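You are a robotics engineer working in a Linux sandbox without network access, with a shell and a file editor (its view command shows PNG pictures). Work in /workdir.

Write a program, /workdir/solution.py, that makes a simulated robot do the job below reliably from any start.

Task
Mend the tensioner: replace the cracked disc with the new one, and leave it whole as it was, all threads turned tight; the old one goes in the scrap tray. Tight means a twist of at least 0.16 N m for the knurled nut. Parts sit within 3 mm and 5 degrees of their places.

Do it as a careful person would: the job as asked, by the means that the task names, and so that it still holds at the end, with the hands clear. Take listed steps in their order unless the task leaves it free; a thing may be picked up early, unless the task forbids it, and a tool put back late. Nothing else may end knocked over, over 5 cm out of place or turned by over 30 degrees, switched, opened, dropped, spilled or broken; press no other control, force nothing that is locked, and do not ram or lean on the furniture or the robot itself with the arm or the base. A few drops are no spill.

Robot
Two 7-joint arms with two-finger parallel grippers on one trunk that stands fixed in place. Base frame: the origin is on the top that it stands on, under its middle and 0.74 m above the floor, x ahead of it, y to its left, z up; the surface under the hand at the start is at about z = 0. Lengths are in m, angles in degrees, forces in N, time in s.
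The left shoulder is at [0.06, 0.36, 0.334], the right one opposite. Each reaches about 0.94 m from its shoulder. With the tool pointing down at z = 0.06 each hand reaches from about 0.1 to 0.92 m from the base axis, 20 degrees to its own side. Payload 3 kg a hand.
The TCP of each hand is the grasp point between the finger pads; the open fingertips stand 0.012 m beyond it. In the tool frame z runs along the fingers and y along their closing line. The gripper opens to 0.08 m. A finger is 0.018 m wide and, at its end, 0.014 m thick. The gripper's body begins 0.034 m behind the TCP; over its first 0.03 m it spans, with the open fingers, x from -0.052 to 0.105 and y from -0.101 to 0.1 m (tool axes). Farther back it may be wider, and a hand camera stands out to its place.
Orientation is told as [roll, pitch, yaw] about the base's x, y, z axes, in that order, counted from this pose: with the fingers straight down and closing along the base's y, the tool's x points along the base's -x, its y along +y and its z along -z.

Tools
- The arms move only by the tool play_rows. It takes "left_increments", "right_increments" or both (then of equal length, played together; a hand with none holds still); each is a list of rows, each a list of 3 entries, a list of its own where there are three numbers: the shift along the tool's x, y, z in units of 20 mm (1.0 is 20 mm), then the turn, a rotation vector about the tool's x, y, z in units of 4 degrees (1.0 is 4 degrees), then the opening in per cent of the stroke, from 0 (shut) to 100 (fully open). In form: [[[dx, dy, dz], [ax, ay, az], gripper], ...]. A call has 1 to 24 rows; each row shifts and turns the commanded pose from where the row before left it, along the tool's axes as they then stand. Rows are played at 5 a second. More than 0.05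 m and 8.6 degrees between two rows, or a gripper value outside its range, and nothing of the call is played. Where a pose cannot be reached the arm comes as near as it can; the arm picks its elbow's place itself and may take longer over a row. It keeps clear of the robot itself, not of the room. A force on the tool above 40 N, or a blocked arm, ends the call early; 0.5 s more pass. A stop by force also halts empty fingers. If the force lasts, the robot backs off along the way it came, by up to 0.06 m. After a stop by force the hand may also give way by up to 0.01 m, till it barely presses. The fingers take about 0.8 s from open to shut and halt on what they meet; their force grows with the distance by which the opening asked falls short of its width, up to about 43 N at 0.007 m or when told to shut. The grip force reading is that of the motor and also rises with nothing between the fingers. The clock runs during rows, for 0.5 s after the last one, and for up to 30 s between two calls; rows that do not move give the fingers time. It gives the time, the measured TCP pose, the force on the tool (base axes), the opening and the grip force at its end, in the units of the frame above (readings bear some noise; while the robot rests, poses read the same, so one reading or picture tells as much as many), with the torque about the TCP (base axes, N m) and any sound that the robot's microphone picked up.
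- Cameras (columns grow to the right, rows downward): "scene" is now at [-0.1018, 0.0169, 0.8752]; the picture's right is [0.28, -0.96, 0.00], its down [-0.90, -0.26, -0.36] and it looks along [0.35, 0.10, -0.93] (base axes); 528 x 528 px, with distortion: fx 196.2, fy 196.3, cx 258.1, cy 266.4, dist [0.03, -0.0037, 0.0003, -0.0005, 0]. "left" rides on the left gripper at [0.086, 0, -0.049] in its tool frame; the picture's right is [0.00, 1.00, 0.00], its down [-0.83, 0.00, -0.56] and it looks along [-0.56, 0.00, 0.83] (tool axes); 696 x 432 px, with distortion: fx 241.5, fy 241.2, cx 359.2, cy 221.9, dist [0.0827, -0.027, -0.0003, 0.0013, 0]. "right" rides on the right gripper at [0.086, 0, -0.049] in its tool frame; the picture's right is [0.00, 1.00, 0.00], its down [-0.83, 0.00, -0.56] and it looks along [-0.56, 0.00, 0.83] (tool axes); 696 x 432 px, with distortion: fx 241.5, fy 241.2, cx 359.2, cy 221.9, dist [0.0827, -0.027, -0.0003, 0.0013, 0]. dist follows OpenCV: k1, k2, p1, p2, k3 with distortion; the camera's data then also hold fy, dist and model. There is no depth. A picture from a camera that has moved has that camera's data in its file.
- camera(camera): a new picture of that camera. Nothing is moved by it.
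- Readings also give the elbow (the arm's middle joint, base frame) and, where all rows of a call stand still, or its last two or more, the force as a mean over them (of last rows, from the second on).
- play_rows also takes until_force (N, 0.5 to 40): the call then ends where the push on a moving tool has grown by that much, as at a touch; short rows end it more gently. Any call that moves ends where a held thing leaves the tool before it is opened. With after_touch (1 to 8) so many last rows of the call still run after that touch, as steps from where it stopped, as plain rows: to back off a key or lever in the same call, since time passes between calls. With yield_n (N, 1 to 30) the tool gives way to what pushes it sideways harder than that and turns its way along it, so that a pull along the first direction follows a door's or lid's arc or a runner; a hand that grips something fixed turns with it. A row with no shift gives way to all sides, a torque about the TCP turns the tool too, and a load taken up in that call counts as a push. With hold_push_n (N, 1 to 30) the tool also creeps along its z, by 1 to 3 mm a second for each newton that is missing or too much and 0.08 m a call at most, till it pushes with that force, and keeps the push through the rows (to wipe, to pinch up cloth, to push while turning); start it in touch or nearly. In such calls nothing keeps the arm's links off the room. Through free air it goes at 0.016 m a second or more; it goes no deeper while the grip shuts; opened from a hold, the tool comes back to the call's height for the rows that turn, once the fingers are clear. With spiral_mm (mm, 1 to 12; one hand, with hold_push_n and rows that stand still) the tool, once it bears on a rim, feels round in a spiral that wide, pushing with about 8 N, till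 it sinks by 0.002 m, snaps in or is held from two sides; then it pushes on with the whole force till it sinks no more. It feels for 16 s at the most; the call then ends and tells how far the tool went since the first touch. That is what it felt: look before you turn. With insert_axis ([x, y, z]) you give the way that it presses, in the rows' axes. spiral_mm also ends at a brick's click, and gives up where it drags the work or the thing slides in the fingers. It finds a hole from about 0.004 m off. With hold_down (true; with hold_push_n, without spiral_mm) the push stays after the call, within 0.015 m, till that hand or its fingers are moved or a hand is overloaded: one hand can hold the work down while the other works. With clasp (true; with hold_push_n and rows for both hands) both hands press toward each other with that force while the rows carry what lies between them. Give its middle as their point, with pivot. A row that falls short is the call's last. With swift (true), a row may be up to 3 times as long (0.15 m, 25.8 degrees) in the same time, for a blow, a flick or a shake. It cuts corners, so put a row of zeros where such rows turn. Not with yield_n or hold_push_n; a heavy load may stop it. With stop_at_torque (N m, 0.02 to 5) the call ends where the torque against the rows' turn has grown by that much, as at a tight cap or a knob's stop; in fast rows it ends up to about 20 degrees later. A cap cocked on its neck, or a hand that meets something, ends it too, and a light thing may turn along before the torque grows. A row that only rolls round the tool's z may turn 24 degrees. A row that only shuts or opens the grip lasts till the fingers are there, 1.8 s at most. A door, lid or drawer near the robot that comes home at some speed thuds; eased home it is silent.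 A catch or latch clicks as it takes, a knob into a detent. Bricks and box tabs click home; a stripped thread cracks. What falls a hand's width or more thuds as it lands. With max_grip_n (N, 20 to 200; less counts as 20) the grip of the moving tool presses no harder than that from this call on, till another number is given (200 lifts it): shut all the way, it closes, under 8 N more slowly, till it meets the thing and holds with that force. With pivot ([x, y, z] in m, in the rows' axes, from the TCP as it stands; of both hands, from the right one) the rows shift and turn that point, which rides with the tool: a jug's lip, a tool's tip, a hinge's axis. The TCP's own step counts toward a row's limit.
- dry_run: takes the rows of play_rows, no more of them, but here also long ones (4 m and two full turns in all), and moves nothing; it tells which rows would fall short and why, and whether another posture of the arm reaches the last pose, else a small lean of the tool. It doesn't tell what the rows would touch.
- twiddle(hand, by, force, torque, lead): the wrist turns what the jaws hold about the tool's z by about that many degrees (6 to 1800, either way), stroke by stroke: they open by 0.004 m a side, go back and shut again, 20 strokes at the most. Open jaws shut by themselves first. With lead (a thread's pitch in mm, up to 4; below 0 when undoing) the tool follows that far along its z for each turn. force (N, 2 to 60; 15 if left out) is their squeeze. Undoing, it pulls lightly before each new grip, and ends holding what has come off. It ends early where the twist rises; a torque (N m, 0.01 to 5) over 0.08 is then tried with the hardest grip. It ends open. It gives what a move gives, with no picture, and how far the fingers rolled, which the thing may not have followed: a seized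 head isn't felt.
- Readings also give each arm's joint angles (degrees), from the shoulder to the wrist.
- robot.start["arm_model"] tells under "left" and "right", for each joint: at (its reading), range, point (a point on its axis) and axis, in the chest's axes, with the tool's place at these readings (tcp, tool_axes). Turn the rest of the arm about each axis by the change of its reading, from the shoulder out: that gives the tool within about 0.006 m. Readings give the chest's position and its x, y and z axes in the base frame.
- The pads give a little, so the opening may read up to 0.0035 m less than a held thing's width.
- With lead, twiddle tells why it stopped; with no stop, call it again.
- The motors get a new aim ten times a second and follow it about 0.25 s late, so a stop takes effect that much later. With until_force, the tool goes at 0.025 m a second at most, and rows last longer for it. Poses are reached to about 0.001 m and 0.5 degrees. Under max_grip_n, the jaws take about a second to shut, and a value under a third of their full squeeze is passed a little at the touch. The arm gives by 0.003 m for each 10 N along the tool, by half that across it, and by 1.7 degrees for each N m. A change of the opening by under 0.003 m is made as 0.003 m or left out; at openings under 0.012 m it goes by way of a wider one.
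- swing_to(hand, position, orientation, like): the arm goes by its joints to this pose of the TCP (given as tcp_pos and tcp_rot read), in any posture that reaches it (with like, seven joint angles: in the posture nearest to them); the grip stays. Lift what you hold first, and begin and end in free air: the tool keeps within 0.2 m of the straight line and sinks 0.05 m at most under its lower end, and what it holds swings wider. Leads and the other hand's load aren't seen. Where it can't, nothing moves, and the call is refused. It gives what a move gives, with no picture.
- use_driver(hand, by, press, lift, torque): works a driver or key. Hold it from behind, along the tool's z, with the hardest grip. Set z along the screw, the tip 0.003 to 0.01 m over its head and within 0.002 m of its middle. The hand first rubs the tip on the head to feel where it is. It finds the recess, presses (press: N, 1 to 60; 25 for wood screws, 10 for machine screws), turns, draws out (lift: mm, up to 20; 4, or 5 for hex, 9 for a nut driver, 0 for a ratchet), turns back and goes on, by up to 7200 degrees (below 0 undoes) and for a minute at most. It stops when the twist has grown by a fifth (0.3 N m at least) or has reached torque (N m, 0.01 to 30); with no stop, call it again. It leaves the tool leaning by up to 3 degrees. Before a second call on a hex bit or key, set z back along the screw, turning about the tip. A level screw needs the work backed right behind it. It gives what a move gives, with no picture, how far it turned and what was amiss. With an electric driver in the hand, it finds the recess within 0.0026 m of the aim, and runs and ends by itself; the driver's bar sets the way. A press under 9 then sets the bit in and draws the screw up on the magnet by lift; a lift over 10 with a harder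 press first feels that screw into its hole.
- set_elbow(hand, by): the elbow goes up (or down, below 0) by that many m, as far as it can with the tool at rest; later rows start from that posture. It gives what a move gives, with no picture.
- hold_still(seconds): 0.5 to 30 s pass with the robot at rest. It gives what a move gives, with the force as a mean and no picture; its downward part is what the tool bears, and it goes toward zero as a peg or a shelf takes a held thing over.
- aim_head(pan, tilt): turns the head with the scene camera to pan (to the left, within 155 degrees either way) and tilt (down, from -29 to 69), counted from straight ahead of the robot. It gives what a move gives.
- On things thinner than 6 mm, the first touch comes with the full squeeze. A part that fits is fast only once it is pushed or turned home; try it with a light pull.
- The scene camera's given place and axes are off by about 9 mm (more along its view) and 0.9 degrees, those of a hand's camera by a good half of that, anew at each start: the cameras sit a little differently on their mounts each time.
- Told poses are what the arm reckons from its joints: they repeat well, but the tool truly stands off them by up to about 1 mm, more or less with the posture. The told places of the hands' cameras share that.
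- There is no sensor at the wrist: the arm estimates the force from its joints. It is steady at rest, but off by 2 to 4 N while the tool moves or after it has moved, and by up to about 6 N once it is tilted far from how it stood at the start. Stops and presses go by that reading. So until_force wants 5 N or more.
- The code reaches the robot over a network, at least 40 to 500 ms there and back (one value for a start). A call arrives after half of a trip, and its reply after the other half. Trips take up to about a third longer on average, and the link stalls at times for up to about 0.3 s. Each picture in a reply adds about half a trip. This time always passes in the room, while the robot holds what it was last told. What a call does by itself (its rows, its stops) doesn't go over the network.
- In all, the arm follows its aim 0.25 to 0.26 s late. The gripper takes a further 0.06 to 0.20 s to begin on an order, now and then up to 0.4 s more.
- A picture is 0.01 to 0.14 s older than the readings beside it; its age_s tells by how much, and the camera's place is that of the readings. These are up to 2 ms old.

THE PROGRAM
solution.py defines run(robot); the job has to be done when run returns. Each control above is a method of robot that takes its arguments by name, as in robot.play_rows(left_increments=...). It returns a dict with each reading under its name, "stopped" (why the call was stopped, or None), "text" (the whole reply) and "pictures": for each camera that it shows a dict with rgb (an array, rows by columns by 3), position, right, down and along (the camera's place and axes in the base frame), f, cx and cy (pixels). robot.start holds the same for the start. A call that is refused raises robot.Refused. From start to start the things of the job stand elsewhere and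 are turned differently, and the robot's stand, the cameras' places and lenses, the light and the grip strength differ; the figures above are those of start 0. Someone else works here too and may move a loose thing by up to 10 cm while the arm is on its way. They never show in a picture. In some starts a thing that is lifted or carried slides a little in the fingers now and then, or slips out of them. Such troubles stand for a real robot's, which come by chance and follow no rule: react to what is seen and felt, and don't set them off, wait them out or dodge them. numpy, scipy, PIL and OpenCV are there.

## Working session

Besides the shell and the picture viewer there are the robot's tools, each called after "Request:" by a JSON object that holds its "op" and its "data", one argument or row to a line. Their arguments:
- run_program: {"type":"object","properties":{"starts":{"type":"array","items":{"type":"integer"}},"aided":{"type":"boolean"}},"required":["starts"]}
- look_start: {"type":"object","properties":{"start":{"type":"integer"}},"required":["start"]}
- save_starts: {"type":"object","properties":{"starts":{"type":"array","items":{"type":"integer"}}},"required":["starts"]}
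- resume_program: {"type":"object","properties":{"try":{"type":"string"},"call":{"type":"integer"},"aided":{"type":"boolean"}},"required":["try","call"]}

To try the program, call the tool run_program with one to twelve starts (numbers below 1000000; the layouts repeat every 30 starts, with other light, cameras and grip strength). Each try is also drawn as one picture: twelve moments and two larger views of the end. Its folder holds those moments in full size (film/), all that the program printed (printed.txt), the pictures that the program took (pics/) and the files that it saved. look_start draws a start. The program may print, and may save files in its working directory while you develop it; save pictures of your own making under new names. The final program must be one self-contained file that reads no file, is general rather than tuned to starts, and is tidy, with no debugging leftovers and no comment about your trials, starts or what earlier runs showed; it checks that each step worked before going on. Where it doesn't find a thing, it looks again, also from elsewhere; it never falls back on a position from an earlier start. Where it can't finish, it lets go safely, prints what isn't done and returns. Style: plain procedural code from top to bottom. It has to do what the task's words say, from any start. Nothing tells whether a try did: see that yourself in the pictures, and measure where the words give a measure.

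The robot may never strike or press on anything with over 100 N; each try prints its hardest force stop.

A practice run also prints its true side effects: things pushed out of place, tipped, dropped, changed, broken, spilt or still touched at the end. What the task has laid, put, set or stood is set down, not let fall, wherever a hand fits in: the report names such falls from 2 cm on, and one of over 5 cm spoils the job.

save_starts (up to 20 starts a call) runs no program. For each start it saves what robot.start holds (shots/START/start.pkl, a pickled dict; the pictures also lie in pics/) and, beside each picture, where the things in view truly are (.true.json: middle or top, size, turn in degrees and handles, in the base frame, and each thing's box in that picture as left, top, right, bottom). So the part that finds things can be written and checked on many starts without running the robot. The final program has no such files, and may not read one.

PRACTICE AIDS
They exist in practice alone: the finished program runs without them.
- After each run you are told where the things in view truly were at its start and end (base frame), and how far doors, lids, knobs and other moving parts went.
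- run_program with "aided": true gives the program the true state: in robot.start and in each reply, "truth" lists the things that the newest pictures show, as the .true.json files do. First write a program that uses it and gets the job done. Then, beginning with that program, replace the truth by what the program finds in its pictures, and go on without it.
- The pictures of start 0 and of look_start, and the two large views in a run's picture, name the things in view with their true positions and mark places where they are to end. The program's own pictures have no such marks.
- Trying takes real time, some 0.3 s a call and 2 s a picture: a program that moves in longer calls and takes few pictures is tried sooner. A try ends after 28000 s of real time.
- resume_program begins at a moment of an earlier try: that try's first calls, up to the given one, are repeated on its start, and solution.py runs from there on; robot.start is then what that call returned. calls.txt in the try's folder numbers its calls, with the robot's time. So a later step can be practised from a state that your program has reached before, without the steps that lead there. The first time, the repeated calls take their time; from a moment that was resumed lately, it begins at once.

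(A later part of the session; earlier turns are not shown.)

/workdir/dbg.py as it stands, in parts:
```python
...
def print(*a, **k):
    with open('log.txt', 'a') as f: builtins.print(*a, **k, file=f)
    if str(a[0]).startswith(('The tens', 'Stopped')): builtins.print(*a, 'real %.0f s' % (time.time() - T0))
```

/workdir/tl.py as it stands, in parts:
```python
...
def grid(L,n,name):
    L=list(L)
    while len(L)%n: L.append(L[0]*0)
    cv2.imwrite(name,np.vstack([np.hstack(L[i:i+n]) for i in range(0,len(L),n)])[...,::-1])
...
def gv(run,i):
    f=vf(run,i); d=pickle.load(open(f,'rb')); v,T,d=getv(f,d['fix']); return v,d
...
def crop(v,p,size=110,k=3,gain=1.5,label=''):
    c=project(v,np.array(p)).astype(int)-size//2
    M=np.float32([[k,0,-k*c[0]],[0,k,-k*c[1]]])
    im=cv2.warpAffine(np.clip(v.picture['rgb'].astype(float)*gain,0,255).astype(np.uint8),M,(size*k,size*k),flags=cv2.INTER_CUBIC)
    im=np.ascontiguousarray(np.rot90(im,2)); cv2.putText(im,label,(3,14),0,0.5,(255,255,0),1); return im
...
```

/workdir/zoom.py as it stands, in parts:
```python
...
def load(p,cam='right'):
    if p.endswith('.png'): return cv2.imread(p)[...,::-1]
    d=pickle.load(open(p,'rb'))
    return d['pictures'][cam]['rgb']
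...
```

```bash
cd /workdir && sed -n 860,1300p main.py
```

```text
    for _ in range(16):
        if name in job.on_post:
            choose_arm(job, job.slabs['base'], goal)
            foot = see_post(job, name)[1]
            if foot is not None:
                return upright(at(job.slabs['base'], foot))
            job.on_post.remove(name)
        elif name in job.places:
            guess = job.places.pop(name)
            choose_arm(job, guess, goal)
            try:
                hover(job, name, guess, GRIP_PITCHES)
                pose = find_near(job, look(job.arm), name, guess)
            except Trouble:
                pose = None
            if pose is None:
                job.ruled_out.append(guess)
                continue
            job.places[name] = floor_under(job, middle(name, pose))
            if apart(job.places[name], guess) < 0.006:
                return pose
            if apart(job.places[name], guess) > 0.025:
                survey(job, [])
        elif survey(job, [name], job.ruled_out) is None:
            job.on_post.add(name)
            job.ruled_out.clear()
    raise Trouble('could not find the ' + name)


def close_on(arm, name, foot):
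    set_gap(arm, 2 * PARTS[name].radius - 0.007)
    rest(arm)
    arm.held = name if grips(arm, name) and reading(arm, 'width') < 2 * PARTS[name].radius + 0.0015 else None
    arm.grip = reading(arm, 'tcp_pos')[2] - foot
    note(arm, 'closed on ' + name)  # DEBUG
    return arm.held is not None


def release(arm, name):
    arm.held = None
    set_gap(arm, open_gap(name) - 0.003)


def reach_for(arm, name, foot):
    """Lower the open fingers round a part; True if nothing was in the way."""
    pos = grip_point(name, foot, arm.ang)
    set_gap(arm, open_gap(name))
    if not feel(arm, pos, 0.004):
        return False
    settle(arm, pos)
    return True


def grip_foot(name, pose):
    """Where the foot of an upright part would be that is gripped at the same place as this one."""
    return middle(name, pose) - UP * (PARTS[name].grip - 0.004 if is_askew(pose) else PARTS[name].height / 2)


def look_closely(job, name, pose):
    """Measure a loose part once more, from just above it; returns its pose, or None if it isn't there."""
    arm, part, spot = job.arm, PARTS[name], floor_under(job, middle(name, pose))
    set_gap(arm, open_gap(name))
    if not move(arm, grip_foot(name, pose) + UP * (part.grip + 0.035), step=0.025):
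        return None
    view = look(arm)
    flat_score, flat = fit_flat(view, name, spot, 0.006)
    score, other = fit_askew(job, view, name, spot) if is_askew(pose) else search(view, part.solids, flat, 0.006, ANY_WAY, 0.012)
    print('   near', name, '%.2f %.2f' % (score, flat_score), np.round(flat[:3] * 1000, 1), round(lean_of(flat)), other is not None and (np.round(other[:3] * 1000, 1), round(lean_of(other))))  # DEBUG
    if score > max(flat_score + 0.1, GOOD_MATCH) and middle(name, other)[2] > part.height / 2 - 0.002:
        if is_askew(other) or abs(other[2] - flat[2]) > 0.004:
            return other
    return flat if flat_score > GOOD_MATCH else None


def confirm(job, name, pose):
    """Look at a loose part closely; one that seems to lie askew has to look the same from the side it is gripped on."""
    first = look_closely(job, name, pose)
    if first is None or not is_askew(first):
        return first
    hover(job, name, grip_foot(name, first), GRIP_PITCHES, bearing_of(first))
    second = look_closely(job, name, first)
    if second is None or not is_askew(second):
        return second
    parallel = abs(tilt(first).apply(UP) @ tilt(second).apply(UP)) > 0.96
    return second if parallel and apart(middle(name, first), middle(name, second)) < 0.01 else None


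def nudge(job, name, pose):
    """Press on a part with the shut fingers and draw it a little way into the open."""
    arm, centre = job.arm, middle(name, pose)
    things = obstacles(job, name, centre)
    way = max(0.025 * round_about(0.02), key=lambda way: sum(space(things, centre + share * way) for share in (0.2, 0.5, 1)))
    top = 2 * centre[2] - floor_under(job, centre)[2]
    set_gap(arm, 0.0)
    move(arm, at(centre + way / 8, arm.pos[2]))
    touched = not feel(arm, at(arm.pos, centre[2] + 0.01))
    note(arm, 'nudging %s by %s top %.4f' % (name, np.round(way * 1000), top))  # DEBUG
    if touched and arm.pos[2] < grip_point(name, UP * top, arm.ang)[2]:
        move(arm, arm.pos - UP * 0.002)
        move(arm, arm.pos + way, step=0.003)
        job.places[name] = floor_under(job, centre + way)
        note(arm, 'nudged')  # DEBUG
    rise(arm, top + 0.05)


def take_loose(job, name, pose):
    """Grip a loose part; True if it is upright in the fingers. Any other is righted or freed, to be taken anew."""
    arm, part = job.arm, PARTS[name]
    pose = confirm(job, name, pose)
    if pose is None:
        job.ruled_out.append(job.places.pop(name))
        return False
    job.places[name] = floor_under(job, middle(name, pose))
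    foot = grip_foot(name, pose)
    if clearance(obstacles(job, name, foot), name, foot, arm.ang) < -0.15:
        nudge(job, name, pose)
        return False
    move(arm, at(foot, arm.pos[2]))
    if not reach_for(arm, name, foot):
        if not is_askew(pose) or arm.pos[2] > foot[2] + part.grip + 0.012:
            return False
        move(arm, arm.pos + UP * 0.002)
    if not close_on(arm, name, foot[2]):
        return False
    outward = at(foot[:2] - job.slabs['base'][:2], 0)
    under_seat = part.radius + PARTS['seat'].radius + 0.003 - np.linalg.norm(outward)
    if under_seat > 0:
        move(arm, arm.pos + under_seat * outward / np.linalg.norm(outward) + UP * 0.001, step=0.003)

    x, _, z = tilt(pose).apply(UP) @ axes(arm.ang)
    pitch = (math.degrees(math.atan2(x, -z)) + 70) % 180 - 70  # of the hand, at which the part would be level
    if abs(pitch) > ASKEW:
        park(job, name, float(np.clip(pitch, LEAST_PITCH, MOST_PITCH)))
    elif name == 'nut' and z > 0:
        turn_over(job, name)
        park(job, name)
    return arm.held is not None


def turn_over(job, name):
    """Pass the held part to the other hand, which takes it from the far side and so holds it the other way up."""
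    giver, taker = sorted(job.arms, key=lambda arm: arm is not job.arm)
    between = 2 * PARTS[name].grip - PARTS[name].height

    def facing(arm, back):
        return MEETING + (0, arm.side * back, 0), (-90 * arm.side, 45 * arm.side, 0)

    swing(giver, READY)
    move(giver, *facing(giver, 0))
    note(giver, 'offers')  # DEBUG
    try:
        taker.gap = open_gap(name)
        move(taker, *facing(taker, between + 0.04))
        feel(taker, facing(taker, between)[0], 0.004)
        rest(giver)
        if close_on(taker, name, taker.pos[2] - PARTS[name].grip):
            job.arm = taker
    finally:
        idle = giver if job.arm is taker else taker
        release(idle, name)
        move(idle, *facing(idle, 0.15))
        swing(idle, ASIDE)


def turn_nut(arm, foot, degrees):
    """Turn the nut by so many degrees, upward if above zero, in strokes of the wrist; it stays in the fingers."""
    low, high = wrist_range(arm)
    strokes = math.ceil(abs(degrees) / (high - low))
    each = degrees / strokes
    start = low if degrees > 0 else high
    wide, push = open_gap('nut') - 0.003, 0.0 if degrees > 0 else 0.0012
    for i in range(strokes):
        z = min(foot + i * each / 360 * PITCH, THREAD_START) + PARTS['nut'].grip
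        arm.gap = 0.0 if i == 0 and foot < PARTS['nut'].home + PITCH else 2 * PARTS['nut'].radius - 0.005
        rows = [row(wide), row(wide, (0, 0, arm.pos[2] - z))] + roll_rows(start - arm.ang[2], wide)
        rows += [row(arm.gap), row(arm.gap, (0, 0, push))] + roll_rows(each, arm.gap)
        done = play(arm, rows, at(arm.pos, z - push), at(arm.ang, start + each))
        if i in (0, strokes - 1): note(arm, 'stroke %d of %d by %.0f' % (i, strokes, each))  # DEBUG
        if not done or not grips(arm, 'nut'):
            return False
    return True


def unscrew(arm, foot):
    """Run the nut off its thread: in long strokes, or by feel if it sits on the first turn only."""
    to_go = (THREAD_START - foot) / PITCH * 360
    if to_go > 200:
        return turn_nut(arm, foot, to_go + 200)
    roll_to(arm, np.mean(wrist_range(arm)))
    receive(arm, arm.robot.twiddle(hand=arm.hand, by=-720, force=15, lead=-1000 * PITCH))
    note(arm, 'twiddled off')  # DEBUG
    follow_reading(arm)
    return True


def take_from_post(job, name, pose):
    """Grip a part on the post, unscrewing it if it is the nut, and draw it clear; True if it is in the fingers."""
    arm, foot = job.arm, pose[:3]
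    if not reach_for(arm, name, foot):
        return False
    if name == 'nut' and not unscrew(arm, foot[2]):
        return False
    if not close_on(arm, name, arm.pos[2] - PARTS[name].grip if name == 'nut' else foot[2]):
        return False
    gripped_at = arm.pos
    if not feel(arm, gripped_at + UP * 0.008):
        move(arm, gripped_at)
        return False
    rise(arm, step=0.012)
    there, left_on = read_post(job, look(arm), name)
    if there and left_on is None:
        return True
    feel(arm, gripped_at)  # what lay under the part has come along with it
    return False


def pick(job, name, goal):
    for _ in range(8):
        pose = locate(job, name, goal)
        if (take_from_post if name in job.on_post else take_loose)(job, name, pose):
            job.on_post.discard(name)
            job.places.pop(name, None)
            job.ruled_out.clear()
            rise(job.arm)
            return
        release(job.arm, name)
        rise(job.arm)
    raise Trouble('could not take hold of the ' + name)


def set_down(job, name, foot):
    """Lower the held part from over this place till it touches, and let go; True if it is then seen to lie there."""
    arm, pos = job.arm, foot + UP * PARTS[name].grip
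    move(arm, pos + UP * 0.035, step=0.025)
    if feel(arm, pos + UP * (0.008 if abs(arm.ang[1]) < 5 else 0.02), 0.005):
        feel(arm, pos - UP * 0.003, 0.0015)
    note(arm, 'set down ' + name)  # DEBUG
    release(arm, name)
    rise(arm, pos[2] + 0.06)
    view = look(arm)
    seen = find_flat(job, view, name, find_bores(view))
    job.places[name] = foot if seen is None else floor_under(job, seen)
    return seen is not None and apart(seen, foot) < 0.02


def park(job, name, pitch=0):
    spot = free_spot(job, name)
    hover(job, name, spot, [pitch])
    set_down(job, name, spot)
    return True


def scrap(job, name):
    for _ in range(4):
        spot = at(job.slabs['tray'], SLABS['tray'].floor)
        hover(job, name, spot)
        place = find_slab(look(job.arm), job.arm.table, 'tray')
        if place is None:
            find_again(job, 'tray')
            continue
        job.slabs['tray'] = place
        if apart(place, spot) < 0.008:
            move(job.arm, at(place, CARRY_HEIGHT))
            return set_down(job, name, at(place, spot[2]))
    raise Trouble('the scrap tray could not be made out')


def circle(arm, radius):
    """Press down a little and go once round a small circle, so that a bore which has caught on an edge drops past it."""
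    press = np.array([0, 0, 0.0025])
    ring = [press + radius * np.array([math.cos(a), math.sin(a), 0]) for a in np.linspace(0, 2 * np.pi, 11)]
    steps = np.diff([np.zeros(3), press, *ring, press], axis=0)
    play(arm, [row(arm.gap, step) for step in steps], arm.pos - press, arm.ang)
    note(arm, 'circled %.1f' % (1000 * radius))  # DEBUG


def slide_down(arm, bottom):
    """Lower the held part along the post till the TCP is at this height; True if it got there."""
    caught_at, radius = math.inf, 0.0
    while True:
        feel(arm, at(arm.pos, bottom - 0.002))
        if arm.pos[2] < bottom + 0.002:
            return True
        radius = 0.0008 if arm.pos[2] < caught_at - 0.002 else radius + 0.0005
        if radius > 0.002:
            return False
        caught_at = min(caught_at, arm.pos[2])
        circle(arm, radius)


def put_on_post(job, name):
    """Slide the held part down the post and let go; True if it is then seen to sit where it should."""
    arm = job.arm
    seat = THREAD_START if name == 'nut' else PARTS[name].home
    if apart(job.slabs['base'], arm.shoulder) < TOO_NEAR:
        return not park(job, name)
    for _ in range(3):
        view, _ = see_post(job, name)
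        held = read_grip(arm, view)
        if held is None or lean_of(held) > 8:
            return not park(job, name)
        level = tilt(held).inv() if lean_of(held) > 2 else Rotation.identity()
        tcp_from_foot = level.apply(view.tcp - held[:3])
        roll, pitch, _ = (level * Rotation.from_euler('xyz', arm.ang, degrees=True)).as_euler('xyz', degrees=True)
        above = at(job.slabs['base'], POST_TOP + 0.004) + tcp_from_foot
        move(arm, above, (roll, pitch, arm.ang[2]), step=0.015)
        settle(arm, above)
        note(arm, 'above post')  # DEBUG
        if slide_down(arm, seat + tcp_from_foot[2]):
            note(arm, 'pressed %s to %.4f' % (name, reading(arm, 'tcp_pos')[2] - tcp_from_foot[2]))  # DEBUG
            release(arm, name)
            job.on_post.add(name)
            move(arm, at(arm.pos, CARRY_HEIGHT), (0, 0, arm.ang[2]), step=0.03)
            foot = see_post(job, name)[1]
            return foot is not None and foot < seat + 0.002
        move(arm, at(arm.pos, above[2]), step=0.012)
        move(arm, at(arm.pos, CARRY_HEIGHT), (0, 0, arm.ang[2]))
    return not park(job, name)


def transfer(job, name, deliver, slab):
    """Take the part from wherever it is and deliver it at or beside that flat thing, beginning anew if it gets away."""
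    for _ in range(8):
        try:
            pick(job, name, job.slabs[slab])
            if deliver(job, name):
                return
        except Slipped:
            if apart(job.arm.pos, job.slabs['base']) < 0.06:
                job.on_post.add(name)
            else:
                job.places[name] = floor_under(job, job.arm.pos)
            release(job.arm, name)
    raise Trouble('the %s could not be brought to its place' % name)


def tighten(job):
    """Run the nut down in long strokes till it is nearly home, then turn it tight by feel."""
    nut = PARTS['nut']
    torques = [0.22, 0.22, 0.19, 0.19]
    for _ in range(8):
        foot = locate(job, 'nut', job.slabs['base'])[:3]
        arm = job.arm
        if 'nut' not in job.on_post or foot[2] > THREAD_START + 0.002:
            transfer(job, 'nut', put_on_post, 'base')
            continue
        to_go = (min(foot[2], THREAD_START) - nut.home) / PITCH * 360
        tight = False
        if not reach_for(arm, 'nut', foot):
            pass
        elif to_go > 450:
            turn_nut(arm, foot[2], 180 - to_go)
        elif torques:
            roll_to(arm, np.mean(wrist_range(arm)))
            receive(arm, job.robot.twiddle(hand=arm.hand, by=480, force=15, torque=torques.pop(0), lead=1000 * PITCH))
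            note(arm, 'twiddled')  # DEBUG
            follow_reading(arm)
            tight = 'rose to the torque' in arm.reply['text']
        release(arm, 'nut')
        move(arm, at(arm.pos, CARRY_HEIGHT), (0, 0, arm.ang[2]), step=0.03)
        if tight:
            foot = see_post(job, 'nut')[1]
            if foot is not None and foot < nut.home + 0.0015:
                return
    raise Trouble('the nut could not be turned tight')


def is_scrapped(job):
    return outside('tray', job.slabs['tray'], locate(job, 'cracked disc', job.slabs['tray'])) < -0.015


def scrap_cracked_disc(job):
    try:
        transfer(job, 'cracked disc', scrap, 'tray')
    except Trouble:
        if job.arm.held or not is_scrapped(job):  # one that fell into a corner of the tray can't be gripped, nor need it be
            raise


def check_scrap(job):
    if not is_scrapped(job):
        scrap_cracked_disc(job)


def let_go(job):
    """Put down what the hand holds, on the table if it can get there, and open the fingers."""
    arm = job.arm
    try:
        if arm.held:
            park(job, arm.held)
    except (Trouble, Slipped, job.robot.Refused):
        name, arm.held = arm.held, None
        if name:
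            feel(arm, at(arm.pos, PARTS[name].grip), 0.003)
    set_gap(arm, min(reading(arm, 'width') + 0.01, 0.08))


def run(robot):
    job = SimpleNamespace(robot=robot, arms=[new_arm(robot, 'left'), new_arm(robot, 'right')], arm=None,
                          slabs={}, walls=np.zeros((0, 4)), places={}, ruled_out=[],
                          on_post={'cracked disc', 'weight', 'nut'})
    for arm in job.arms:
        move(arm, at(arm.pos, 0.35), (0, 0, 0))
    for arm in sorted(job.arms, key=lambda arm: -arm.side * arm.pos[1]):
        swing(arm, ASIDE)

    steps = [('take the nut off', transfer, 'nut', park, 'base'),
             ('take the weight off', transfer, 'weight', park, 'base'),
             ('put the cracked disc in the scrap tray', scrap_cracked_disc),
             ('fit the new disc', transfer, 'new disc', put_on_post, 'base'),
             ('fit the weight', transfer, 'weight', put_on_post, 'base'),
             ('fit the nut', transfer, 'nut', put_on_post, 'base'),
             ('turn the nut tight', tighten),
             ('check the scrap tray', check_scrap)]
    try:
        for arm in job.arms:
            use_arm(job, arm)
            calibrate(job)
        while steps:
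            _, step, *details = steps[0]
            step(job, *details)
            steps.pop(0)
        print('The tensioner is mended, its nut is tight, and the cracked disc lies in the scrap tray.')
    except (Trouble, robot.Refused) as trouble:
        print('Stopped: %s. Not done: %s.' % (trouble, '; '.join(step[0] for step in steps)))
        let_go(job)
    swing(job.arm, ASIDE)
```

```bash
cd /workdir && ls runs | grep 028; cat exp_awk.py; cat lg.sh; grep -H -E "EPISODE|FAIL" runs/028_start{2,12,20,18,3,22}/log.txt | cut -c1-200
```

```text
028_start11
028_start12
028_start18
028_start2
028_start20
028_start22
028_start3
028_start8
def truth_of(job):
    return {t['name']: t for t in job.robot.camera(camera='scene').get('truth') or []}
def run(robot):
    post = [t for t in robot.start['truth'] if t['name'] == 'tensioner base'][0]['centre']
    rng = np.random.default_rng(int(post[0] * 1e4) + SEED)
    robot = Proxy(robot)
    job = SimpleNamespace(robot=robot, arms=[new_arm(robot, 'left'), new_arm(robot, 'right')], arm=None,
                          slabs={}, walls=np.zeros((0, 4)), places={}, ruled_out=[], on_post={'cracked disc', 'weight', 'nut'})
    for arm in job.arms:
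        move(arm, at(arm.pos, 0.35), (0, 0, 0))
    for arm in sorted(job.arms, key=lambda arm: -arm.side * arm.pos[1]):
        swing(arm, ASIDE)
    for arm in job.arms:
        use_arm(job, arm); calibrate(job)
    out = []
    for name in ('nut', 'weight', 'cracked disc'):
        r = PARTS[name].radius
        try:
            transfer(job, name, lambda j, n: True, 'tray')
            for k in range(EPISODES):
                kind = rng.choice(['corner', 'wall', 'rim', 'out', 'edge', 'onbase'])
                sx, sy = rng.choice([-1, 1], 2)
                slab = 'base' if kind in ('edge', 'onbase') else 'tray'
                L, W = np.array(SLABS[slab][:2]) / 2
                u = rng.uniform(-1, 1)
                local = dict(corner=(L - r - 0.007, W - r - 0.007), wall=(u * 0.02, W - r - 0.007), rim=(u * 0.04, W + rng.uniform(-0.5, 0.5) * r),
                             out=(u * 0.04, W + r + 0.001), edge=(u * 0.05, W + rng.uniform(0, 0.6) * r), onbase=(rng.uniform(0.036, 0.045), rng.uniform(0.01, 0.03)))[kind]
                p = job.slabs[slab]; spot = floor_under(job, p[:2] + (np.array(local) * (sx, sy)) @ slab_axes(p[2]))
                t0 = job.arm.reply['clock']
                try:
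                    hover(job, name, spot + UP * 0.06)
                    feel(job.arm, at(spot, 0.062), 0.005)
                except Slipped: print('real slip')
                except Trouble: print('unreachable'); continue
                print('EPISODE', name, kind, np.round(spot * 1000))
                out.append(name[0] + '-' + kind)
                release(job.arm, name); job.places[name] = spot
                transfer(job, name, lambda j, n: True, 'tray')
                out[-1] += ' %.0f' % (job.arm.reply['clock'] - t0)
            try: park(job, name)
            except Slipped: transfer(job, name, park, 'base')
        except Trouble as e:
            out.append('FAIL(%s)' % e); print('FAIL', e); job.places.pop(name, None); job.ruled_out.clear(); job.on_post.discard(name)
            job.arm.held = None; set_gap(job.arm, 0.08)
    survey(job, [])
    builtins.print(', '.join(out))
#!/bin/bash
# lg.sh run from_pattern nlines
grep -v -E "^   slab|stroke|^ -?[0-9]|swung" runs/$1/log.txt | awk -v p="$2" -v k="${4:-1}" '$0 ~ p {c++} c>=k' | head -${3:-40} | sed -E 's/ F \[[^]]*\]//; s/\(right hand\)|\(left hand\)//; s/\/[0-9]+ \[/ [/; s/array//' | cut -c1-170
runs/028_start2/log.txt:EPISODE nut wall [310. 236.   4.]
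runs/028_start2/log.txt:EPISODE nut onbase [312.  67.  18.]
runs/028_start2/log.txt:FAIL could not take hold of the nut
runs/028_start2/log.txt:EPISODE weight out [351. 244.   0.]
runs/028_start2/log.txt:EPISODE weight out [369. 215.   0.]
runs/028_start2/log.txt:EPISODE weight rim [335. 232.   4.]
runs/028_start2/log.txt:EPISODE cracked disc wall [257. 214.   4.]
runs/028_start2/log.txt:EPISODE cracked disc wall [298. 239.   4.]
runs/028_start2/log.txt:EPISODE cracked disc onbase [345. -14.  18.]
runs/028_start12/log.txt:EPISODE nut onbase [416.  24.  18.]
runs/028_start12/log.txt:FAIL could not take hold of the nut
runs/028_start12/log.txt:EPISODE weight corner [306. 249.   4.]
runs/028_start12/log.txt:EPISODE weight wall [322. 282.   4.]
runs/028_start12/log.txt:EPISODE weight onbase [375.  88.  18.]
runs/028_start12/log.txt:EPISODE cracked disc edge [356. -31.   0.]
runs/028_start12/log.txt:EPISODE cracked disc edge [333.  17.   0.]
runs/028_start12/log.txt:EPISODE cracked disc out [289. 325.   0.]
runs/028_start20/log.txt:EPISODE nut rim [339. 183.   0.]
runs/028_start20/log.txt:EPISODE nut onbase [334. -17.  18.]
runs/028_start20/log.txt:FAIL could not take hold of the nut
runs/028_start20/log.txt:EPISODE weight rim [221. 166.   4.]
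runs/028_start20/log.txt:EPISODE weight wall [247. 183.   4.]
runs/028_start20/log.txt:EPISODE weight edge [366. -84.   0.]
runs/028_start20/log.txt:EPISODE cracked disc rim [229. 188.   4.]
runs/028_start20/log.txt:EPISODE cracked disc edge [304.  14.   0.]
runs/028_start18/log.txt:EPISODE nut edge [303. -22.   0.]
runs/028_start18/log.txt:EPISODE nut onbase [266.  94.  18.]
runs/028_start18/log.txt:EPISODE nut wall [353. 267.   4.]
runs/028_start18/log.txt:EPISODE weight edge [210.  23.   0.]
runs/028_start18/log.txt:FAIL could not take hold of the weight
runs/028_start18/log.txt:EPISODE cracked disc wall [301. 238.   4.]
runs/028_start18/log.txt:EPISODE cracked disc wall [348. 242.   4.]
runs/028_start18/log.txt:EPISODE cracked disc onbase [235.  18.  18.]
runs/028_start18/log.txt:FAIL could not take hold of the cracked disc
runs/028_start3/log.txt:EPISODE nut wall [344. 132.   4.]
runs/028_start3/log.txt:EPISODE nut rim [255. 156.   4.]
runs/028_start3/log.txt:EPISODE nut out [390. 133.   0.]
runs/028_start3/log.txt:EPISODE weight out [246. 155.   0.]
runs/028_start3/log.txt:EPISODE weight onbase [280. -32.  18.]
runs/028_start3/log.txt:EPISODE weight out [390. 162.   0.]
runs/028_start3/log.txt:EPISODE cracked disc rim [266. 128.   4.]
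runs/028_start3/log.txt:EPISODE cracked disc edge [223. -84.  18.]
runs/028_start3/log.txt:FAIL the hand could not get over the place of the cracked disc
runs/028_start22/log.txt:EPISODE nut rim [242. 144.   4.]
runs/028_start22/log.txt:EPISODE nut out [229. 190.   0.]
runs/028_start22/log.txt:EPISODE nut corner [265. 190.   4.]
runs/028_start22/log.txt:FAIL could not take hold of the nut
runs/028_start22/log.txt:EPISODE weight rim [345. 162.   4.]
runs/028_start22/log.txt:FAIL could not take hold of the weight
runs/028_start22/log.txt:EPISODE cracked disc out [222. 165.   0.]
runs/028_start22/log.txt:EPISODE cracked disc rim [240. 159.   0.]
runs/028_start22/log.txt:EPISODE cracked disc edge [377.  34.   0.]
```

```bash
cd /workdir && cat exp_slip.py; cat dbg.py; cat build.sh; sed -n 1,60p tmp/t41.py
```

```text
RNG = [None]; LEFT = [3]; FLIP = [False]
_play, _run, _park = play, run, park
def play(arm, rows, pos, ang, **options):
    if arm.held and LEFT[0] and not options and apart(pos, arm.pos) > 0.05 and pos[2] < 0.13 and arm.pos[2] < 0.13 and abs(ang[1]) < 5 and RNG[0].random() < 0.55:
        LEFT[0] -= 1
        k = int(RNG[0].integers(0, min(len(rows), 20)))
        rows = [list(r) for r in rows[:k + 2]]
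        for r in rows[k:]: r[2] = (2 * PARTS[arm.held].radius + 0.01) / 0.0008
        rows += [row(arm.gap)] * 2
        print('INJECT', arm.held, k, 'of', len(rows))
    return _play(arm, rows, pos, ang, **options)
def park(job, name, pitch=0):
    if name == 'nut' and FLIP[0]:
        FLIP[0] = False
        print('INJECT flip')
        turn_over(job, name)
    return _park(job, name, pitch)
class Proxy:
    def __init__(s, r): s.r = r; s.last = {}
    def __getattr__(s, n): return getattr(s.r, n)
    def camera(s, **k):
        r = s.r.camera(**k)
        for t in r.get('truth') or []:
            if t['name'] in ('knurled nut', 'brass weight', 'cracked disc', 'disc'):
                now = (t['centre'], t['tilt'])
                if s.last.get(t['name'], now) != now and t['centre'][2] < 0.1: print('      TRUE', t['name'], *now)
                s.last[t['name']] = now
        return r
def run(robot):
    post = [t for t in robot.start['truth'] if t['name'] == 'tensioner base'][0]['centre']
    RNG[0] = np.random.default_rng(int(post[0] * 1e4) + SEED)
    FLIP[0] = RNG[0].random() < PFLIP
    _run(Proxy(robot))


import pickle, time
T0 = time.time()
COUNT = [0]
def note(arm, tag):
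    r = arm.reply
    ex = [l.replace('the force on the tool changed by as much as was asked', 'touch').split('; the commanded')[0][:130] for l in r['text'].split('\n') if l and not l.startswith(('left_', 'right_', 'left j', 'right j', 'chest', 'head', 'clock'))]
    print('%s %s t%.0f/%.0f' % (arm.hand[0], tag, r['clock'], time.time() - T0), np.round(reading(arm, 'tcp_pos') * 1000, 1).tolist(), reading(arm, 'tcp_rot').tolist(), 'w', reading(arm, 'width'), reading(arm, 'grasp_force'), 'F', reading(arm, 'force').tolist(), ex or '')
def dump(arm, picture):
    COUNT[0] += 1
    print('  v%02d t%.0f' % (COUNT[0], arm.reply['clock']), np.round(reading(arm, 'tcp_pos') * 1000).tolist(), round(reading(arm, 'tcp_rot')[2]))
    d = dict(pictures={arm.hand: picture}, truth=arm.reply.get('truth'), hand=arm.hand, fix=arm.fix, table=arm.table, held=arm.held, reading={k: v for k, v in arm.reply.items() if k not in ('pictures', 'truth')})
    pickle.dump(d, open('v%02d_view.pkl' % COUNT[0], 'wb'))
import builtins
def print(*a, **k):
    with open('log.txt', 'a') as f: builtins.print(*a, **k, file=f)
    if str(a[0]).startswith(('The tens', 'Stopped')): builtins.print(*a, 'real %.0f s' % (time.time() - T0))
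#!/bin/bash
cd /workdir
if [ "$1" = final ]; then grep -v '# DEBUG' main.py > solution.py; else cat main.py dbg.py > solution.py; fi
python3 -m py_compile solution.py && wc -l solution.py
__name__='x'
exec(open('/workdir/tmp/t29.py').read())
L=[]
for run,i,c in [('024_start0',k,(0.297,0.209,0.021)) for k in (27,28,35,36,38)]+[('024_start11',k,(0.225,-0.024,0.026)) for k in (13,15,19)]+[('024_start10',k,(0.36,-0.028,0.008)) for k in (14,15)]:
    v,d=gv(run,i); L.append(crop(v,c,size=130,k=2,label='%s %d'%(run[-2:],i)))
grid(L,5,'tmp/a.png')
```

```bash
cd /workdir && ./lg.sh 028_start2 "EPISODE nut onbase" 70; echo ======; ./lg.sh 028_start12 "EPISODE nut onbase" 50
```

```text
EPISODE nut onbase [312.  67.  18.]
r hover nut clear 0.20 t214 [312.0, 67.2, 125.3] [0.1, 19.9, 129.9] w 0.0369 0.1 
      TRUE brass weight [0.309, 0.022, 0.064] 0
      TRUE knurled nut [0.311, 0.068, 0.026] 0
      TRUE cracked disc [0.309, 0.022, 0.05] 0
  v15 t215 [312.0, 67.0, 125.0] 130
   find nut 16 0.81 [311.5  67.4  18. ] 0
  v16 t220 [311.0, 67.0, 68.0] 130
   near nut 0.85 0.85 [311.2  68.1  18. ] 0 (([310.5,  68.7,  16.2]), 1)
r stop t224 [311.5, 68.4, 64.6] [0.2, 19.9, 129.9] w 0.0395 0.1 ['stopped in row 3 : touch']
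r hover nut clear 0.30 t227 [311.5, 67.4, 124.1] [0.0, 19.8, 129.8] w 0.0369 0.0 
  v17 t228 [312.0, 67.0, 124.0] 130
   find nut 13 0.71 [311.8  67.3  18. ] 0
   askew nut ['0.89/16', '0.88/13', '0.87/19']
  v18 t239 [308.0, 70.0, 60.0] 130
   askew nut ['0.88/2', '0.88/1', '0.88/1']
   near nut 0.88 0.87 [311.1  67.9  18. ] 0 (([310.8,  67.9,  17.2]), 2)
r stop t248 [310.7, 68.3, 56.0] [-0.5, 20.1, 129.6] w 0.0395 0.1 ['stopped in row 3 : touch']
r hover nut clear 0.29 t252 [311.5, 68.1, 125.0] [0.0, 19.8, 130.3] w 0.0369 0.2 
  v19 t253 [312.0, 68.0, 125.0] 130
   find nut 14 0.73 [311.8  67.6  18. ] 0
   askew nut ['0.87/21', '0.85/23', '0.85/19']
  v20 t264 [310.0, 71.0, 59.0] 130
   askew nut ['0.89/2', '0.89/2', '0.89/2']
   near nut 0.89 0.87 [311.2  68.2  18. ] 0 (([310.4,  68.2,  16.9]), 2)
r stop t272 [310.8, 68.6, 53.4] [0.3, 19.9, 130.2] w 0.0395 0.1 ['stopped in row 4 : touch']
r hover nut clear 0.30 t276 [311.2, 67.7, 124.9] [0.2, 19.9, 130.2] w 0.0365 0.0 
      TRUE brass weight [0.309, 0.023, 0.064] 0
      TRUE cracked disc [0.309, 0.023, 0.05] 0
  v21 t278 [311.0, 68.0, 125.0] 130
   find nut 17 0.78 [311.6  67.5  18. ] 0
  v22 t283 [312.0, 67.0, 67.0] 130
   near nut 0.91 0.84 [311.2  67.8  18. ] 0 (([309.8,  68.7,  15.5]), 2)
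r stop t287 [312.0, 68.0, 65.1] [-0.2, 20.2, 130.0] w 0.0395 0.1 ['stopped in row 2 : touch']
r hover nut clear 0.28 t290 [311.4, 67.3, 124.8] [0.3, 19.9, 130.2] w 0.0365 0.1 
  v23 t291 [311.0, 67.0, 125.0] 130
   find nut 14 0.76 [311.3  67.6  18. ] 0
  v24 t297 [311.0, 68.0, 67.0] 130
   near nut 0.88 0.86 [311.2  67.9  18. ] 0 (([310.2,  68.5,  15.9]), 1)
r stop t300 [311.1, 67.8, 64.7] [0.2, 19.7, 130.2] w 0.0395 0.1 ['stopped in row 3 : touch']
r hover nut clear 0.28 t304 [311.0, 67.4, 124.9] [-0.3, 19.9, 130.0] w 0.0365 0.1 
      TRUE brass weight [0.309, 0.022, 0.064] 0
  v25 t305 [311.0, 67.0, 125.0] 130
   find nut 15 0.78 [311.4  67.6  18. ] 0
  v26 t310 [311.0, 67.0, 68.0] 130
   near nut 0.91 0.85 [311.1  68.   18. ] 0 (([311.4,  68.5,  17.4]), 2)
r stop t314 [311.1, 68.7, 64.2] [-0.1, 20.0, 130.0] w 0.0395 0.1 ['stopped in row 3 : touch']
r hover nut clear 0.29 t318 [310.8, 66.8, 124.6] [-0.1, 20.0, 130.0] w 0.0365 0.0 
      TRUE brass weight [0.31, 0.022, 0.064] 0
      TRUE cracked disc [0.31, 0.022, 0.05] 0
  v27 t319 [311.0, 67.0, 125.0] 130
   find nut 16 0.80 [311.5  67.4  18. ] 0
  v28 t324 [311.0, 67.0, 67.0] 130
   near nut 0.91 0.83 [311.3  67.8  18. ] 0 (([310.2,  68.6,  15.8]), 1)
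r stop t328 [311.0, 68.3, 64.5] [0.0, 20.1, 130.0] w 0.0395 0.0 ['stopped in row 3 : touch']
r hover nut clear 0.28 t332 [311.3, 67.2, 124.5] [0.0, 20.0, 130.0] w 0.0365 0.1 
      TRUE brass weight [0.309, 0.022, 0.064] 0
      TRUE cracked disc [0.309, 0.022, 0.05] 0
  v29 t333 [311.0, 67.0, 124.0] 130
   find nut 16 0.80 [311.5  67.3  18. ] 0
  v30 t338 [312.0, 67.0, 67.0] 130
   near nut 0.87 0.84 [311.2  68.1  18. ] 0 (([310.6,  68.8,  16.3]), 0)
r stop t342 [311.5, 68.6, 64.7] [0.1, 20.1, 130.1] w 0.0395 0.1 ['stopped in row 3 : touch']
FAIL could not take hold of the nut
r hover weight clear 1.00 t350 [310.5, 20.9, 124.9] [0.4, 0.1, -0.5] w 0.0802 0.1 
      TRUE cracked disc [0.31, 0.022, 0.05] 0
  v31 t352 [310.0, 21.0, 125.0] 0
   post weight 0.73 [309.3  22. ] 0.056 bare 0.65 home 0.73
      foot 0.0557
r closed on weight t364 [309.6, 22.3, 72.3] [0.3, 0.1, -0.2] w 0.0334 33.0 
======
EPISODE nut onbase [416.  24.  18.]
r hover nut clear 0.03 t179 [416.1, 23.9, 125.1] [0.1, 19.9, 20.0] w 0.0365 0.0 
      TRUE brass weight [0.377, 0.038, 0.064] 0
      TRUE knurled nut [0.417, 0.025, 0.026] 0
      TRUE cracked disc [0.377, 0.038, 0.05] 0
  v13 t180 [416.0, 24.0, 126.0] 20
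   find nut 28 0.78 [416.8  24.9  18. ] 0
  v14 t185 [417.0, 24.0, 68.0] 20
   near nut 0.87 0.82 [416.7  25.   18. ] 0 (([415.2,  25.4,  19.1]), 4)
r stop t188 [416.6, 25.5, 65.2] [0.2, 19.9, 20.1] w 0.0396 0.1 ['stopped in row 2 : touch']
r hover nut clear 0.01 t192 [416.8, 25.4, 124.9] [-0.3, 20.1, 19.9] w 0.0365 0.1 
  v15 t193 [417.0, 25.0, 125.0] 20
   find nut 24 0.75 [417.1  25.   18. ] 0
   askew nut ['0.80/10', '0.80/12', '0.78/13']
  v16 t203 [417.0, 25.0, 68.0] 20
   near nut 0.82 0.80 [416.6  24.9  18. ] 0 (([417. ,  24.6,  17. ]), 2)
r stop t206 [417.1, 25.4, 64.8] [-0.2, 20.1, 19.9] w 0.0396 0.0 ['stopped in row 2 : touch']
r hover nut clear 0.02 t210 [416.4, 24.5, 124.9] [-0.3, 20.1, 19.9] w 0.0365 0.1 
  v17 t211 [416.0, 24.0, 125.0] 20
   find nut 27 0.82 [416.9  25.1  18. ] 0
  v18 t216 [416.0, 24.0, 67.0] 20
   near nut 0.85 0.85 [416.4  25.1  18. ] 0 (([415.4,  25.3,  18.2]), 4)
r stop t219 [417.1, 25.9, 65.0] [0.2, 20.1, 20.1] w 0.0396 0.3 ['stopped in row 3 : touch']
r hover nut clear 0.02 t222 [415.0, 23.9, 124.8] [0.2, 20.0, 20.1] w 0.0365 0.0 
      TRUE brass weight [0.377, 0.037, 0.064] 0
      TRUE cracked disc [0.377, 0.037, 0.05] 0
  v19 t224 [415.0, 24.0, 124.0] 20
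   find nut 28 0.76 [416.7  25.2  18. ] 0
  v20 t228 [417.0, 25.0, 67.0] 20
   near nut 0.85 0.80 [416.6  25.1  18. ] 0 (([415.8,  25.3,  18.2]), 3)
r stop t231 [417.4, 25.4, 65.0] [-0.2, 20.3, 20.0] w 0.0396 0.3 ['stopped in row 3 : touch']
r hover nut clear 0.01 t235 [415.3, 24.1, 124.6] [0.2, 19.4, 20.1] w 0.0365 0.0 
  v21 t236 [415.0, 24.0, 125.0] 20
   find nut 28 0.74 [416.9  24.9  18. ] 0
   askew nut ['0.77/7', '0.77/7', '0.77/7']
  v22 t246 [417.0, 25.0, 67.0] 20
   near nut 0.87 0.86 [416.7  25.   18. ] 0 (([416.1,  25.1,  18.2]), 2)
r stop t250 [416.8, 25.3, 65.2] [0.2, 19.5, 20.2] w 0.0396 0.1 ['stopped in row 3 : touch']
r hover nut clear 0.01 t253 [416.0, 24.4, 124.4] [-0.1, 20.1, 19.5] w 0.0365 0.1 
  v23 t254 [416.0, 24.0, 125.0] 20
   find nut 26 0.73 [416.9  24.8  18. ] 0
   askew nut ['0.80/10', '0.79/15', '0.79/11']
  v24 t264 [416.0, 25.0, 67.0] 20
   near nut 0.92 0.86 [416.6  25.2  18. ] 0 (([416.5,  25.3,  17.6]), 2)
r stop t268 [416.7, 25.3, 65.1] [0.0, 20.2, 19.6] w 0.0396 0.1 ['stopped in row 3 : touch']
r hover nut clear 0.01 t271 [416.3, 25.4, 125.1] [-0.1, 20.1, 20.1] w 0.0365 0.1 
  v25 t272 [416.0, 25.0, 125.0] 20
   find nut 28 0.64 [417.   25.3  18. ] 0
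   askew nut ['0.82/13', '0.78/14', '0.78/14']
  v26 t283 [419.0, 25.0, 67.0] 20
```

```bash
cd /workdir && ./lg.sh 028_start20 "EPISODE nut onbase" 45; echo ======; ./lg.sh 028_start22 "EPISODE nut corner" 50; cat tmp/t29.py
```

```text
EPISODE nut onbase [334. -17.  18.]
r hover nut clear 0.05 t335 [333.7, -18.1, 124.9] [0.1, 20.0, 40.3] w 0.0371 0.0 
      TRUE knurled nut [0.333, -0.018, 0.026] 0
  v23 t336 [334.0, -18.0, 125.0] 40
   find nut 22 0.75 [333.5 -17.8  18. ] 0
   askew nut ['0.92/12', '0.90/13', '0.90/11']
      TRUE brass weight [0.323, -0.054, 0.064] 2
      TRUE cracked disc [0.323, -0.054, 0.051] 2
  v24 t346 [335.0, -16.0, 64.0] 40
   near nut 0.78 0.73 [333.2 -17.7  18. ] 0 (([335.2, -15.5,  14.5]), 3)
r stop t350 [334.3, -16.9, 64.6] [-0.1, 19.9, 40.1] w 0.0403 0.4 ['stopped in row 2 : touch']
r hover nut clear 0.09 t353 [331.8, -18.8, 124.8] [0.2, 20.2, 40.3] w 0.0371 0.0 
      TRUE brass weight [0.323, -0.055, 0.064] 0
      TRUE cracked disc [0.323, -0.055, 0.05] 0
  v25 t354 [332.0, -19.0, 125.0] 40
   find nut 21 0.79 [333.3 -17.6  18. ] 0
  v26 t360 [332.0, -18.0, 68.0] 40
   near nut 0.74 0.75 [333.2 -17.6  18. ] 0 (([334.2, -16.9,  16.7]), 2)
r stop t363 [332.9, -17.1, 65.1] [0.2, 20.3, 40.2] w 0.0403 0.1 ['stopped in row 3 : touch']
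r hover nut clear 0.09 t366 [333.3, -17.9, 125.4] [-0.2, 19.9, 40.1] w 0.0371 0.0 
      TRUE brass weight [0.322, -0.054, 0.064] 0
      TRUE cracked disc [0.322, -0.054, 0.05] 0
  v27 t367 [333.0, -18.0, 125.0] 40
   find nut 18 0.76 [333.2 -17.8  18. ] 0
  v28 t372 [333.0, -19.0, 68.0] 40
   near nut 0.72 0.71 [333.3 -17.8  18. ] 0 (([334.7, -16.5,  15.8]), 2)
r stop t375 [333.7, -17.2, 65.0] [-0.2, 19.9, 40.1] w 0.04 0.1 ['stopped in row 2 : touch']
r hover nut clear 0.09 t379 [333.0, -18.7, 124.8] [0.2, 19.6, 39.8] w 0.0371 0.0 
  v29 t380 [333.0, -19.0, 125.0] 40
   find nut 21 0.81 [333.3 -18.   18. ] 0
  v30 t385 [333.0, -19.0, 68.0] 40
   near nut 0.73 0.77 [333.2 -17.6  18. ] 0 (([334.6, -16.4,  15.7]), 2)
r stop t388 [333.5, -17.2, 65.3] [0.1, 19.8, 39.7] w 0.04 0.1 ['stopped in row 2 : touch']
r hover nut clear 0.09 t391 [332.7, -18.2, 124.6] [0.1, 19.9, 40.2] w 0.0371 0.1 
  v31 t393 [333.0, -18.0, 125.0] 40
   find nut 24 0.77 [333.2 -18.1  18. ] 0
  v32 t398 [333.0, -19.0, 68.0] 40
   near nut 0.74 0.68 [333.2 -17.7  18. ] 0 (([334.7, -16.4,  15.7]), 2)
r stop t401 [333.0, -17.6, 65.3] [0.0, 20.0, 40.2] w 0.04 0.1 ['stopped in row 3 : touch']
r hover nut clear 0.09 t404 [332.5, -17.8, 124.5] [0.0, 20.0, 40.2] w 0.0371 0.0 
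  v33 t405 [332.0, -18.0, 124.0] 40
   find nut 24 0.76 [333.1 -17.9  18. ] 0
  v34 t411 [334.0, -18.0, 67.0] 40
   near nut 0.75 0.71 [333.  -17.9  18. ] 0 (([334. , -17. ,  16.3]), 1)
r stop t414 [333.4, -17.2, 65.1] [0.0, 20.0, 40.1] w 0.04 0.0 ['stopped in row 3 : touch']
======
EPISODE nut corner [265. 190.   4.]
r hover nut clear -0.66 t362 [265.7, 189.6, 125.3] [0.0, 0.0, -79.6] w 0.0368 0.0 
      TRUE knurled nut [0.268, 0.192, 0.016] 41
  v24 t363 [266.0, 190.0, 125.0] -80
   find nut 16 0.58 [258.6 186.9   4. ] 0
   askew nut ['0.74/43', '0.73/42', '0.72/43']
r hover nut clear -0.22 t372 [267.6, 195.8, 125.6] [0.0, -0.3, 169.7] w 0.0368 0.0 
  v25 t373 [268.0, 196.0, 125.0] 170
   find nut 10 0.63 [271.5 191.2   4. ] 0
   askew nut ['1.00/33', '1.00/33', '1.00/34']
  v26 t384 [266.0, 193.0, 49.0] 170
   askew nut ['1.00/45', '1.00/45', '1.00/46']
   near nut 1.00 0.47 [266.1 192.7   4. ] 0 (([260.2, 195.2,   8.7]), 45)
r hover nut clear -0.51 t396 [265.4, 193.1, 125.4] [0.1, 0.1, -19.6] w 0.04 0.0 
  v27 t399 [266.0, 193.0, 53.0] -19
   askew nut ['0.66/40', '0.64/41', '0.63/91']
   near nut 0.66 0.41 [263.7 194.    4. ] 0 (([260.6, 195.4,  10. ]), 40)
r stop t409 [267.1, 192.3, 43.6] [0.1, 0.1, -19.3] w 0.0 35.2 ['stopped in row 8 : touch']
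r nudging nut by [ 12. -22.   0.] top 0.0284 t409 [267.1, 192.3, 43.6] [0.1, 0.1, -19.3] w 0.0 35.2 ['stopped in row 8 : touch']
r hover nut clear -0.36 t413 [265.7, 194.1, 125.1] [-0.2, -0.2, -10.0] w 0.0371 0.0 
      TRUE knurled nut [0.267, 0.192, 0.015] 39
  v28 t414 [266.0, 194.0, 125.0] -10
   find nut 20 0.55 None False
   askew nut ['0.91/39', '0.91/40', '0.90/38']
  v29 t423 [267.0, 191.0, 55.0] -10
   askew nut ['0.78/43', '0.75/43', '0.72/44']
   near nut 0.78 0.42 [269.4 196.5  20. ] 180 (([259.6, 200.2,  14.8]), 43)
r hover nut clear -0.09 t430 [264.8, 198.7, 124.5] [-0.2, -0.2, -17.2] w 0.04 0.2 
  v30 t433 [265.0, 198.0, 59.0] -17
   askew nut ['0.75/44', '0.72/44', '0.71/45']
   near nut 0.75 0.52 [264.6 199.2  20. ] 180 (([261.2, 200. ,  13.8]), 44)
r stop t442 [266.6, 198.6, 38.1] [-0.2, -0.2, -17.1] w 0.04 0.0 ['stopped in row 7 : touch']
r hover nut clear -0.03 t446 [266.1, 197.1, 124.5] [0.3, 0.0, -10.1] w 0.0371 0.0 
  v31 t447 [266.0, 197.0, 124.0] -10
   find nut 24 0.56 [270.9 191.7   4. ] 0
   askew nut ['0.85/40', '0.85/41', '0.84/41']
  v32 t456 [265.0, 193.0, 58.0] -10
   askew nut ['0.79/44', '0.78/44', '0.71/44']
   near nut 0.79 0.43 [270.3 196.4  20. ] 180 (([260.7, 194.5,  12.3]), 44)
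r hover nut clear -0.52 t464 [266.5, 192.5, 124.9] [-0.2, 0.4, -17.2] w 0.04 0.0 
  v33 t467 [266.0, 193.0, 58.0] -17
   askew nut ['0.71/44', '0.71/44', '0.64/78']
   near nut 0.71 0.45 [266.6 191.7  20. ] 180 (([260.4, 194.5,  12.8]), 44)
r stop t478 [267.5, 190.4, 33.0] [-0.1, 0.3, -17.0] w 0.0 34.8 ['stopped in row 15 : touch']
r nudging nut by [ 12. -22.   0.] top 0.0330 t478 [267.5, 190.4, 33.0] [-0.1, 0.3, -17.0] w 0.0 34.8 ['stopped in row 15 : touch']
r nudged t482 [279.0, 169.3, 33.1] [0.1, 0.4, -17.0] w 0.0 35.9 
r hover nut clear -0.15 t487 [277.6, 171.1, 125.3] [0.0, 0.1, -60.2] w 0.0371 0.1 
      TRUE knurled nut [0.273, 0.182, 0.012] 0
  v34 t488 [278.0, 171.0, 125.0] -60
   find nut 22 0.69 [272.4 182.5   4. ] 0
exec(open('/workdir/tl.py').read())
import builtins
def jobfor(run,d):
    slabs={}
    for l in open(f'runs/{run}/log.txt'):
        m=re.match(r'   slab (\w+) \S+ \[ *(\S+) +(\S+) +(\S+?) *\]',l)
        if m: slabs[m.group(1)]=np.array([float(m.group(k)) for k in (2,3,4)])
        m=re.match(r'   calibrated .*\] \[ *(\S+) +(\S+?) *\] \[',l)
        if m: slabs['base'][:2]=post=[float(m.group(k))/1000 for k in (1,2)]
    slabs['base'][:2]=post
    return SimpleNamespace(slabs=slabs,walls=np.zeros((0,4)),places={},arm=SimpleNamespace(table=d['table']),arms=[SimpleNamespace(shoulder=np.array([0.06,0.36*k])) for k in (1,-1)])
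if __name__=='__main__':
  L=[]
  rng=np.random.default_rng(0)
  for run,i,name,c in (('019_start0',8,'nut',(0.269,0.131,0.026)),('019_start0',28,'cracked disc',(0.347,0.148,0.017)),('019_start8',28,'cracked disc',(0.358,-0.077,0.018)),('019_start7',18,'weight',(0.341,0.173,0.017)),('019_start8',8,'nut',(0.391,-0.258,0.014)),('019_start6',22,'weight',(0.127,0.3,0.017))):
    for k in (1,2,3):
        v,d=gv(run,i+k); job=jobfor(run,d); t=time.time()
        g=floor_under(job,np.array(c)+rng.uniform(-0.006,0.006,3))
        if k<3: pose=find_near(job,v,name,g); keep=pose if pose is not None else resting(name,g)
        else:
            look=lambda a:v; set_gap=move=lambda *a,**k:True; pose=look_closely(job,name,keep)
        print('==',run,i+k,name,None if pose is None else (np.round((middle(name,pose)-c)*1000,1),round(lean_of(pose))),'%.1fs'%(time.time()-t))
        L.append(draw(v,PARTS[name].solids,pose if pose is not None else resting(name,g),k=2,size=150,label='%s %d %s'%(run[-1],i+k,pose is not None)))
  grid(L,6,'tmp/a.png')
```

```bash
cd /workdir && cat > tmp/t42.py <<'E'
__name__='x'
exec(open('/workdir/tmp/t29.py').read())
L=[]
for run,i,c in [('028_start2',15,(0.311,0.068,0.026)),('028_start2',16,(0.311,0.068,0.026)),('028_start12',13,(0.417,0.025,0.026)),('028_start12',14,(0.417,0.025,0.026)),('028_start20',23,(0.333,-0.018,0.026)),('028_start20',26,(0.333,-0.018,0.026))]:
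    v,d=gv(run,i); L.append(crop(v,c,size=260,k=2,label='%s %d'%(run[-2:],i)))
grid(L,3,'tmp/a.png')
E
python3 tmp/t42.py; grep "slab base" runs/028_start2/log.txt | tail -2;  grep "slab base" runs/028_start12/log.txt | head -3; python3 - <<'E'
import json,glob
d=json.load(open(glob.glob('/workdir/shots/2/pics/*scene*.true.json')[0]))
print(json.dumps(d)[:3000])
E
```

```text
   slab base 0.76 [0.308 0.022 1.78 ]
   slab base 0.79 [0.306 0.022 1.78 ]
   slab base 0.73 [0.376 0.044 2.164]
   slab base 0.76 [0.374 0.038 2.164]
   slab base 0.76 [0.372 0.038 2.182]
{"time_s": 0.0, "things": [{"name": "tensioner base", "centre": [0.309, 0.022, 0.043], "size": [0.14, 0.09, 0.087], "yaw": -78.0, "tilt": 0, "foot_top_z": [0.0, 0.087], "box": [261, 261, 296, 283]}, {"name": "disc", "centre": [0.35, -0.188, 0.014], "size": [0.046, 0.046, 0.011], "yaw": -64.0, "tilt": 0, "foot_top_z": [0.008, 0.019], "box": [324, 265, 337, 275]}, {"name": "brass weight", "centre": [0.309, 0.022, 0.064], "size": [0.034, 0.034, 0.016], "yaw": -78.0, "tilt": 0, "foot_top_z": [0.056, 0.072], "box": [274, 264, 283, 271]}, {"name": "knurled nut", "centre": [0.309, 0.022, 0.081], "size": [0.028, 0.028, 0.016], "yaw": -78.0, "tilt": 0, "foot_top_z": [0.073, 0.089], "box": [275, 260, 282, 268]}, {"name": "cracked disc", "centre": [0.309, 0.022, 0.05], "size": [0.046, 0.046, 0.011], "yaw": -78.0, "tilt": 0, "foot_top_z": [0.045, 0.056], "box": [273, 263, 284, 274]}, {"name": "scrap tin", "top": [0.289, 0.214, 0.004], "size": [0.124, 0.104], "yaw": -58.0}, {"name": "tensioner leaflet", "centre": [0.588, 0.028, 0.133], "size": [0.42, 0.193, 0.265], "yaw": -96.0, "tilt": 0, "foot_top_z": [0.0, 0.265], "box": [235, 156, 352, 245]}, {"name": "tensioner parts board", "centre": [0.355, -0.189, 0.008], "size": [0.17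, 0.17, 0.016], "yaw": -100.0, "tilt": 0, "foot_top_z": [0.0, 0.016], "box": [305, 247, 355, 296]}, {"name": "scrap tray", "centre": [0.289, 0.214, 0.013], "size": [0.13, 0.11, 0.025], "yaw": -58.0, "tilt": 0, "foot_top_z": [0.0, 0.025], "box": [212, 253, 250, 286]}]}
```

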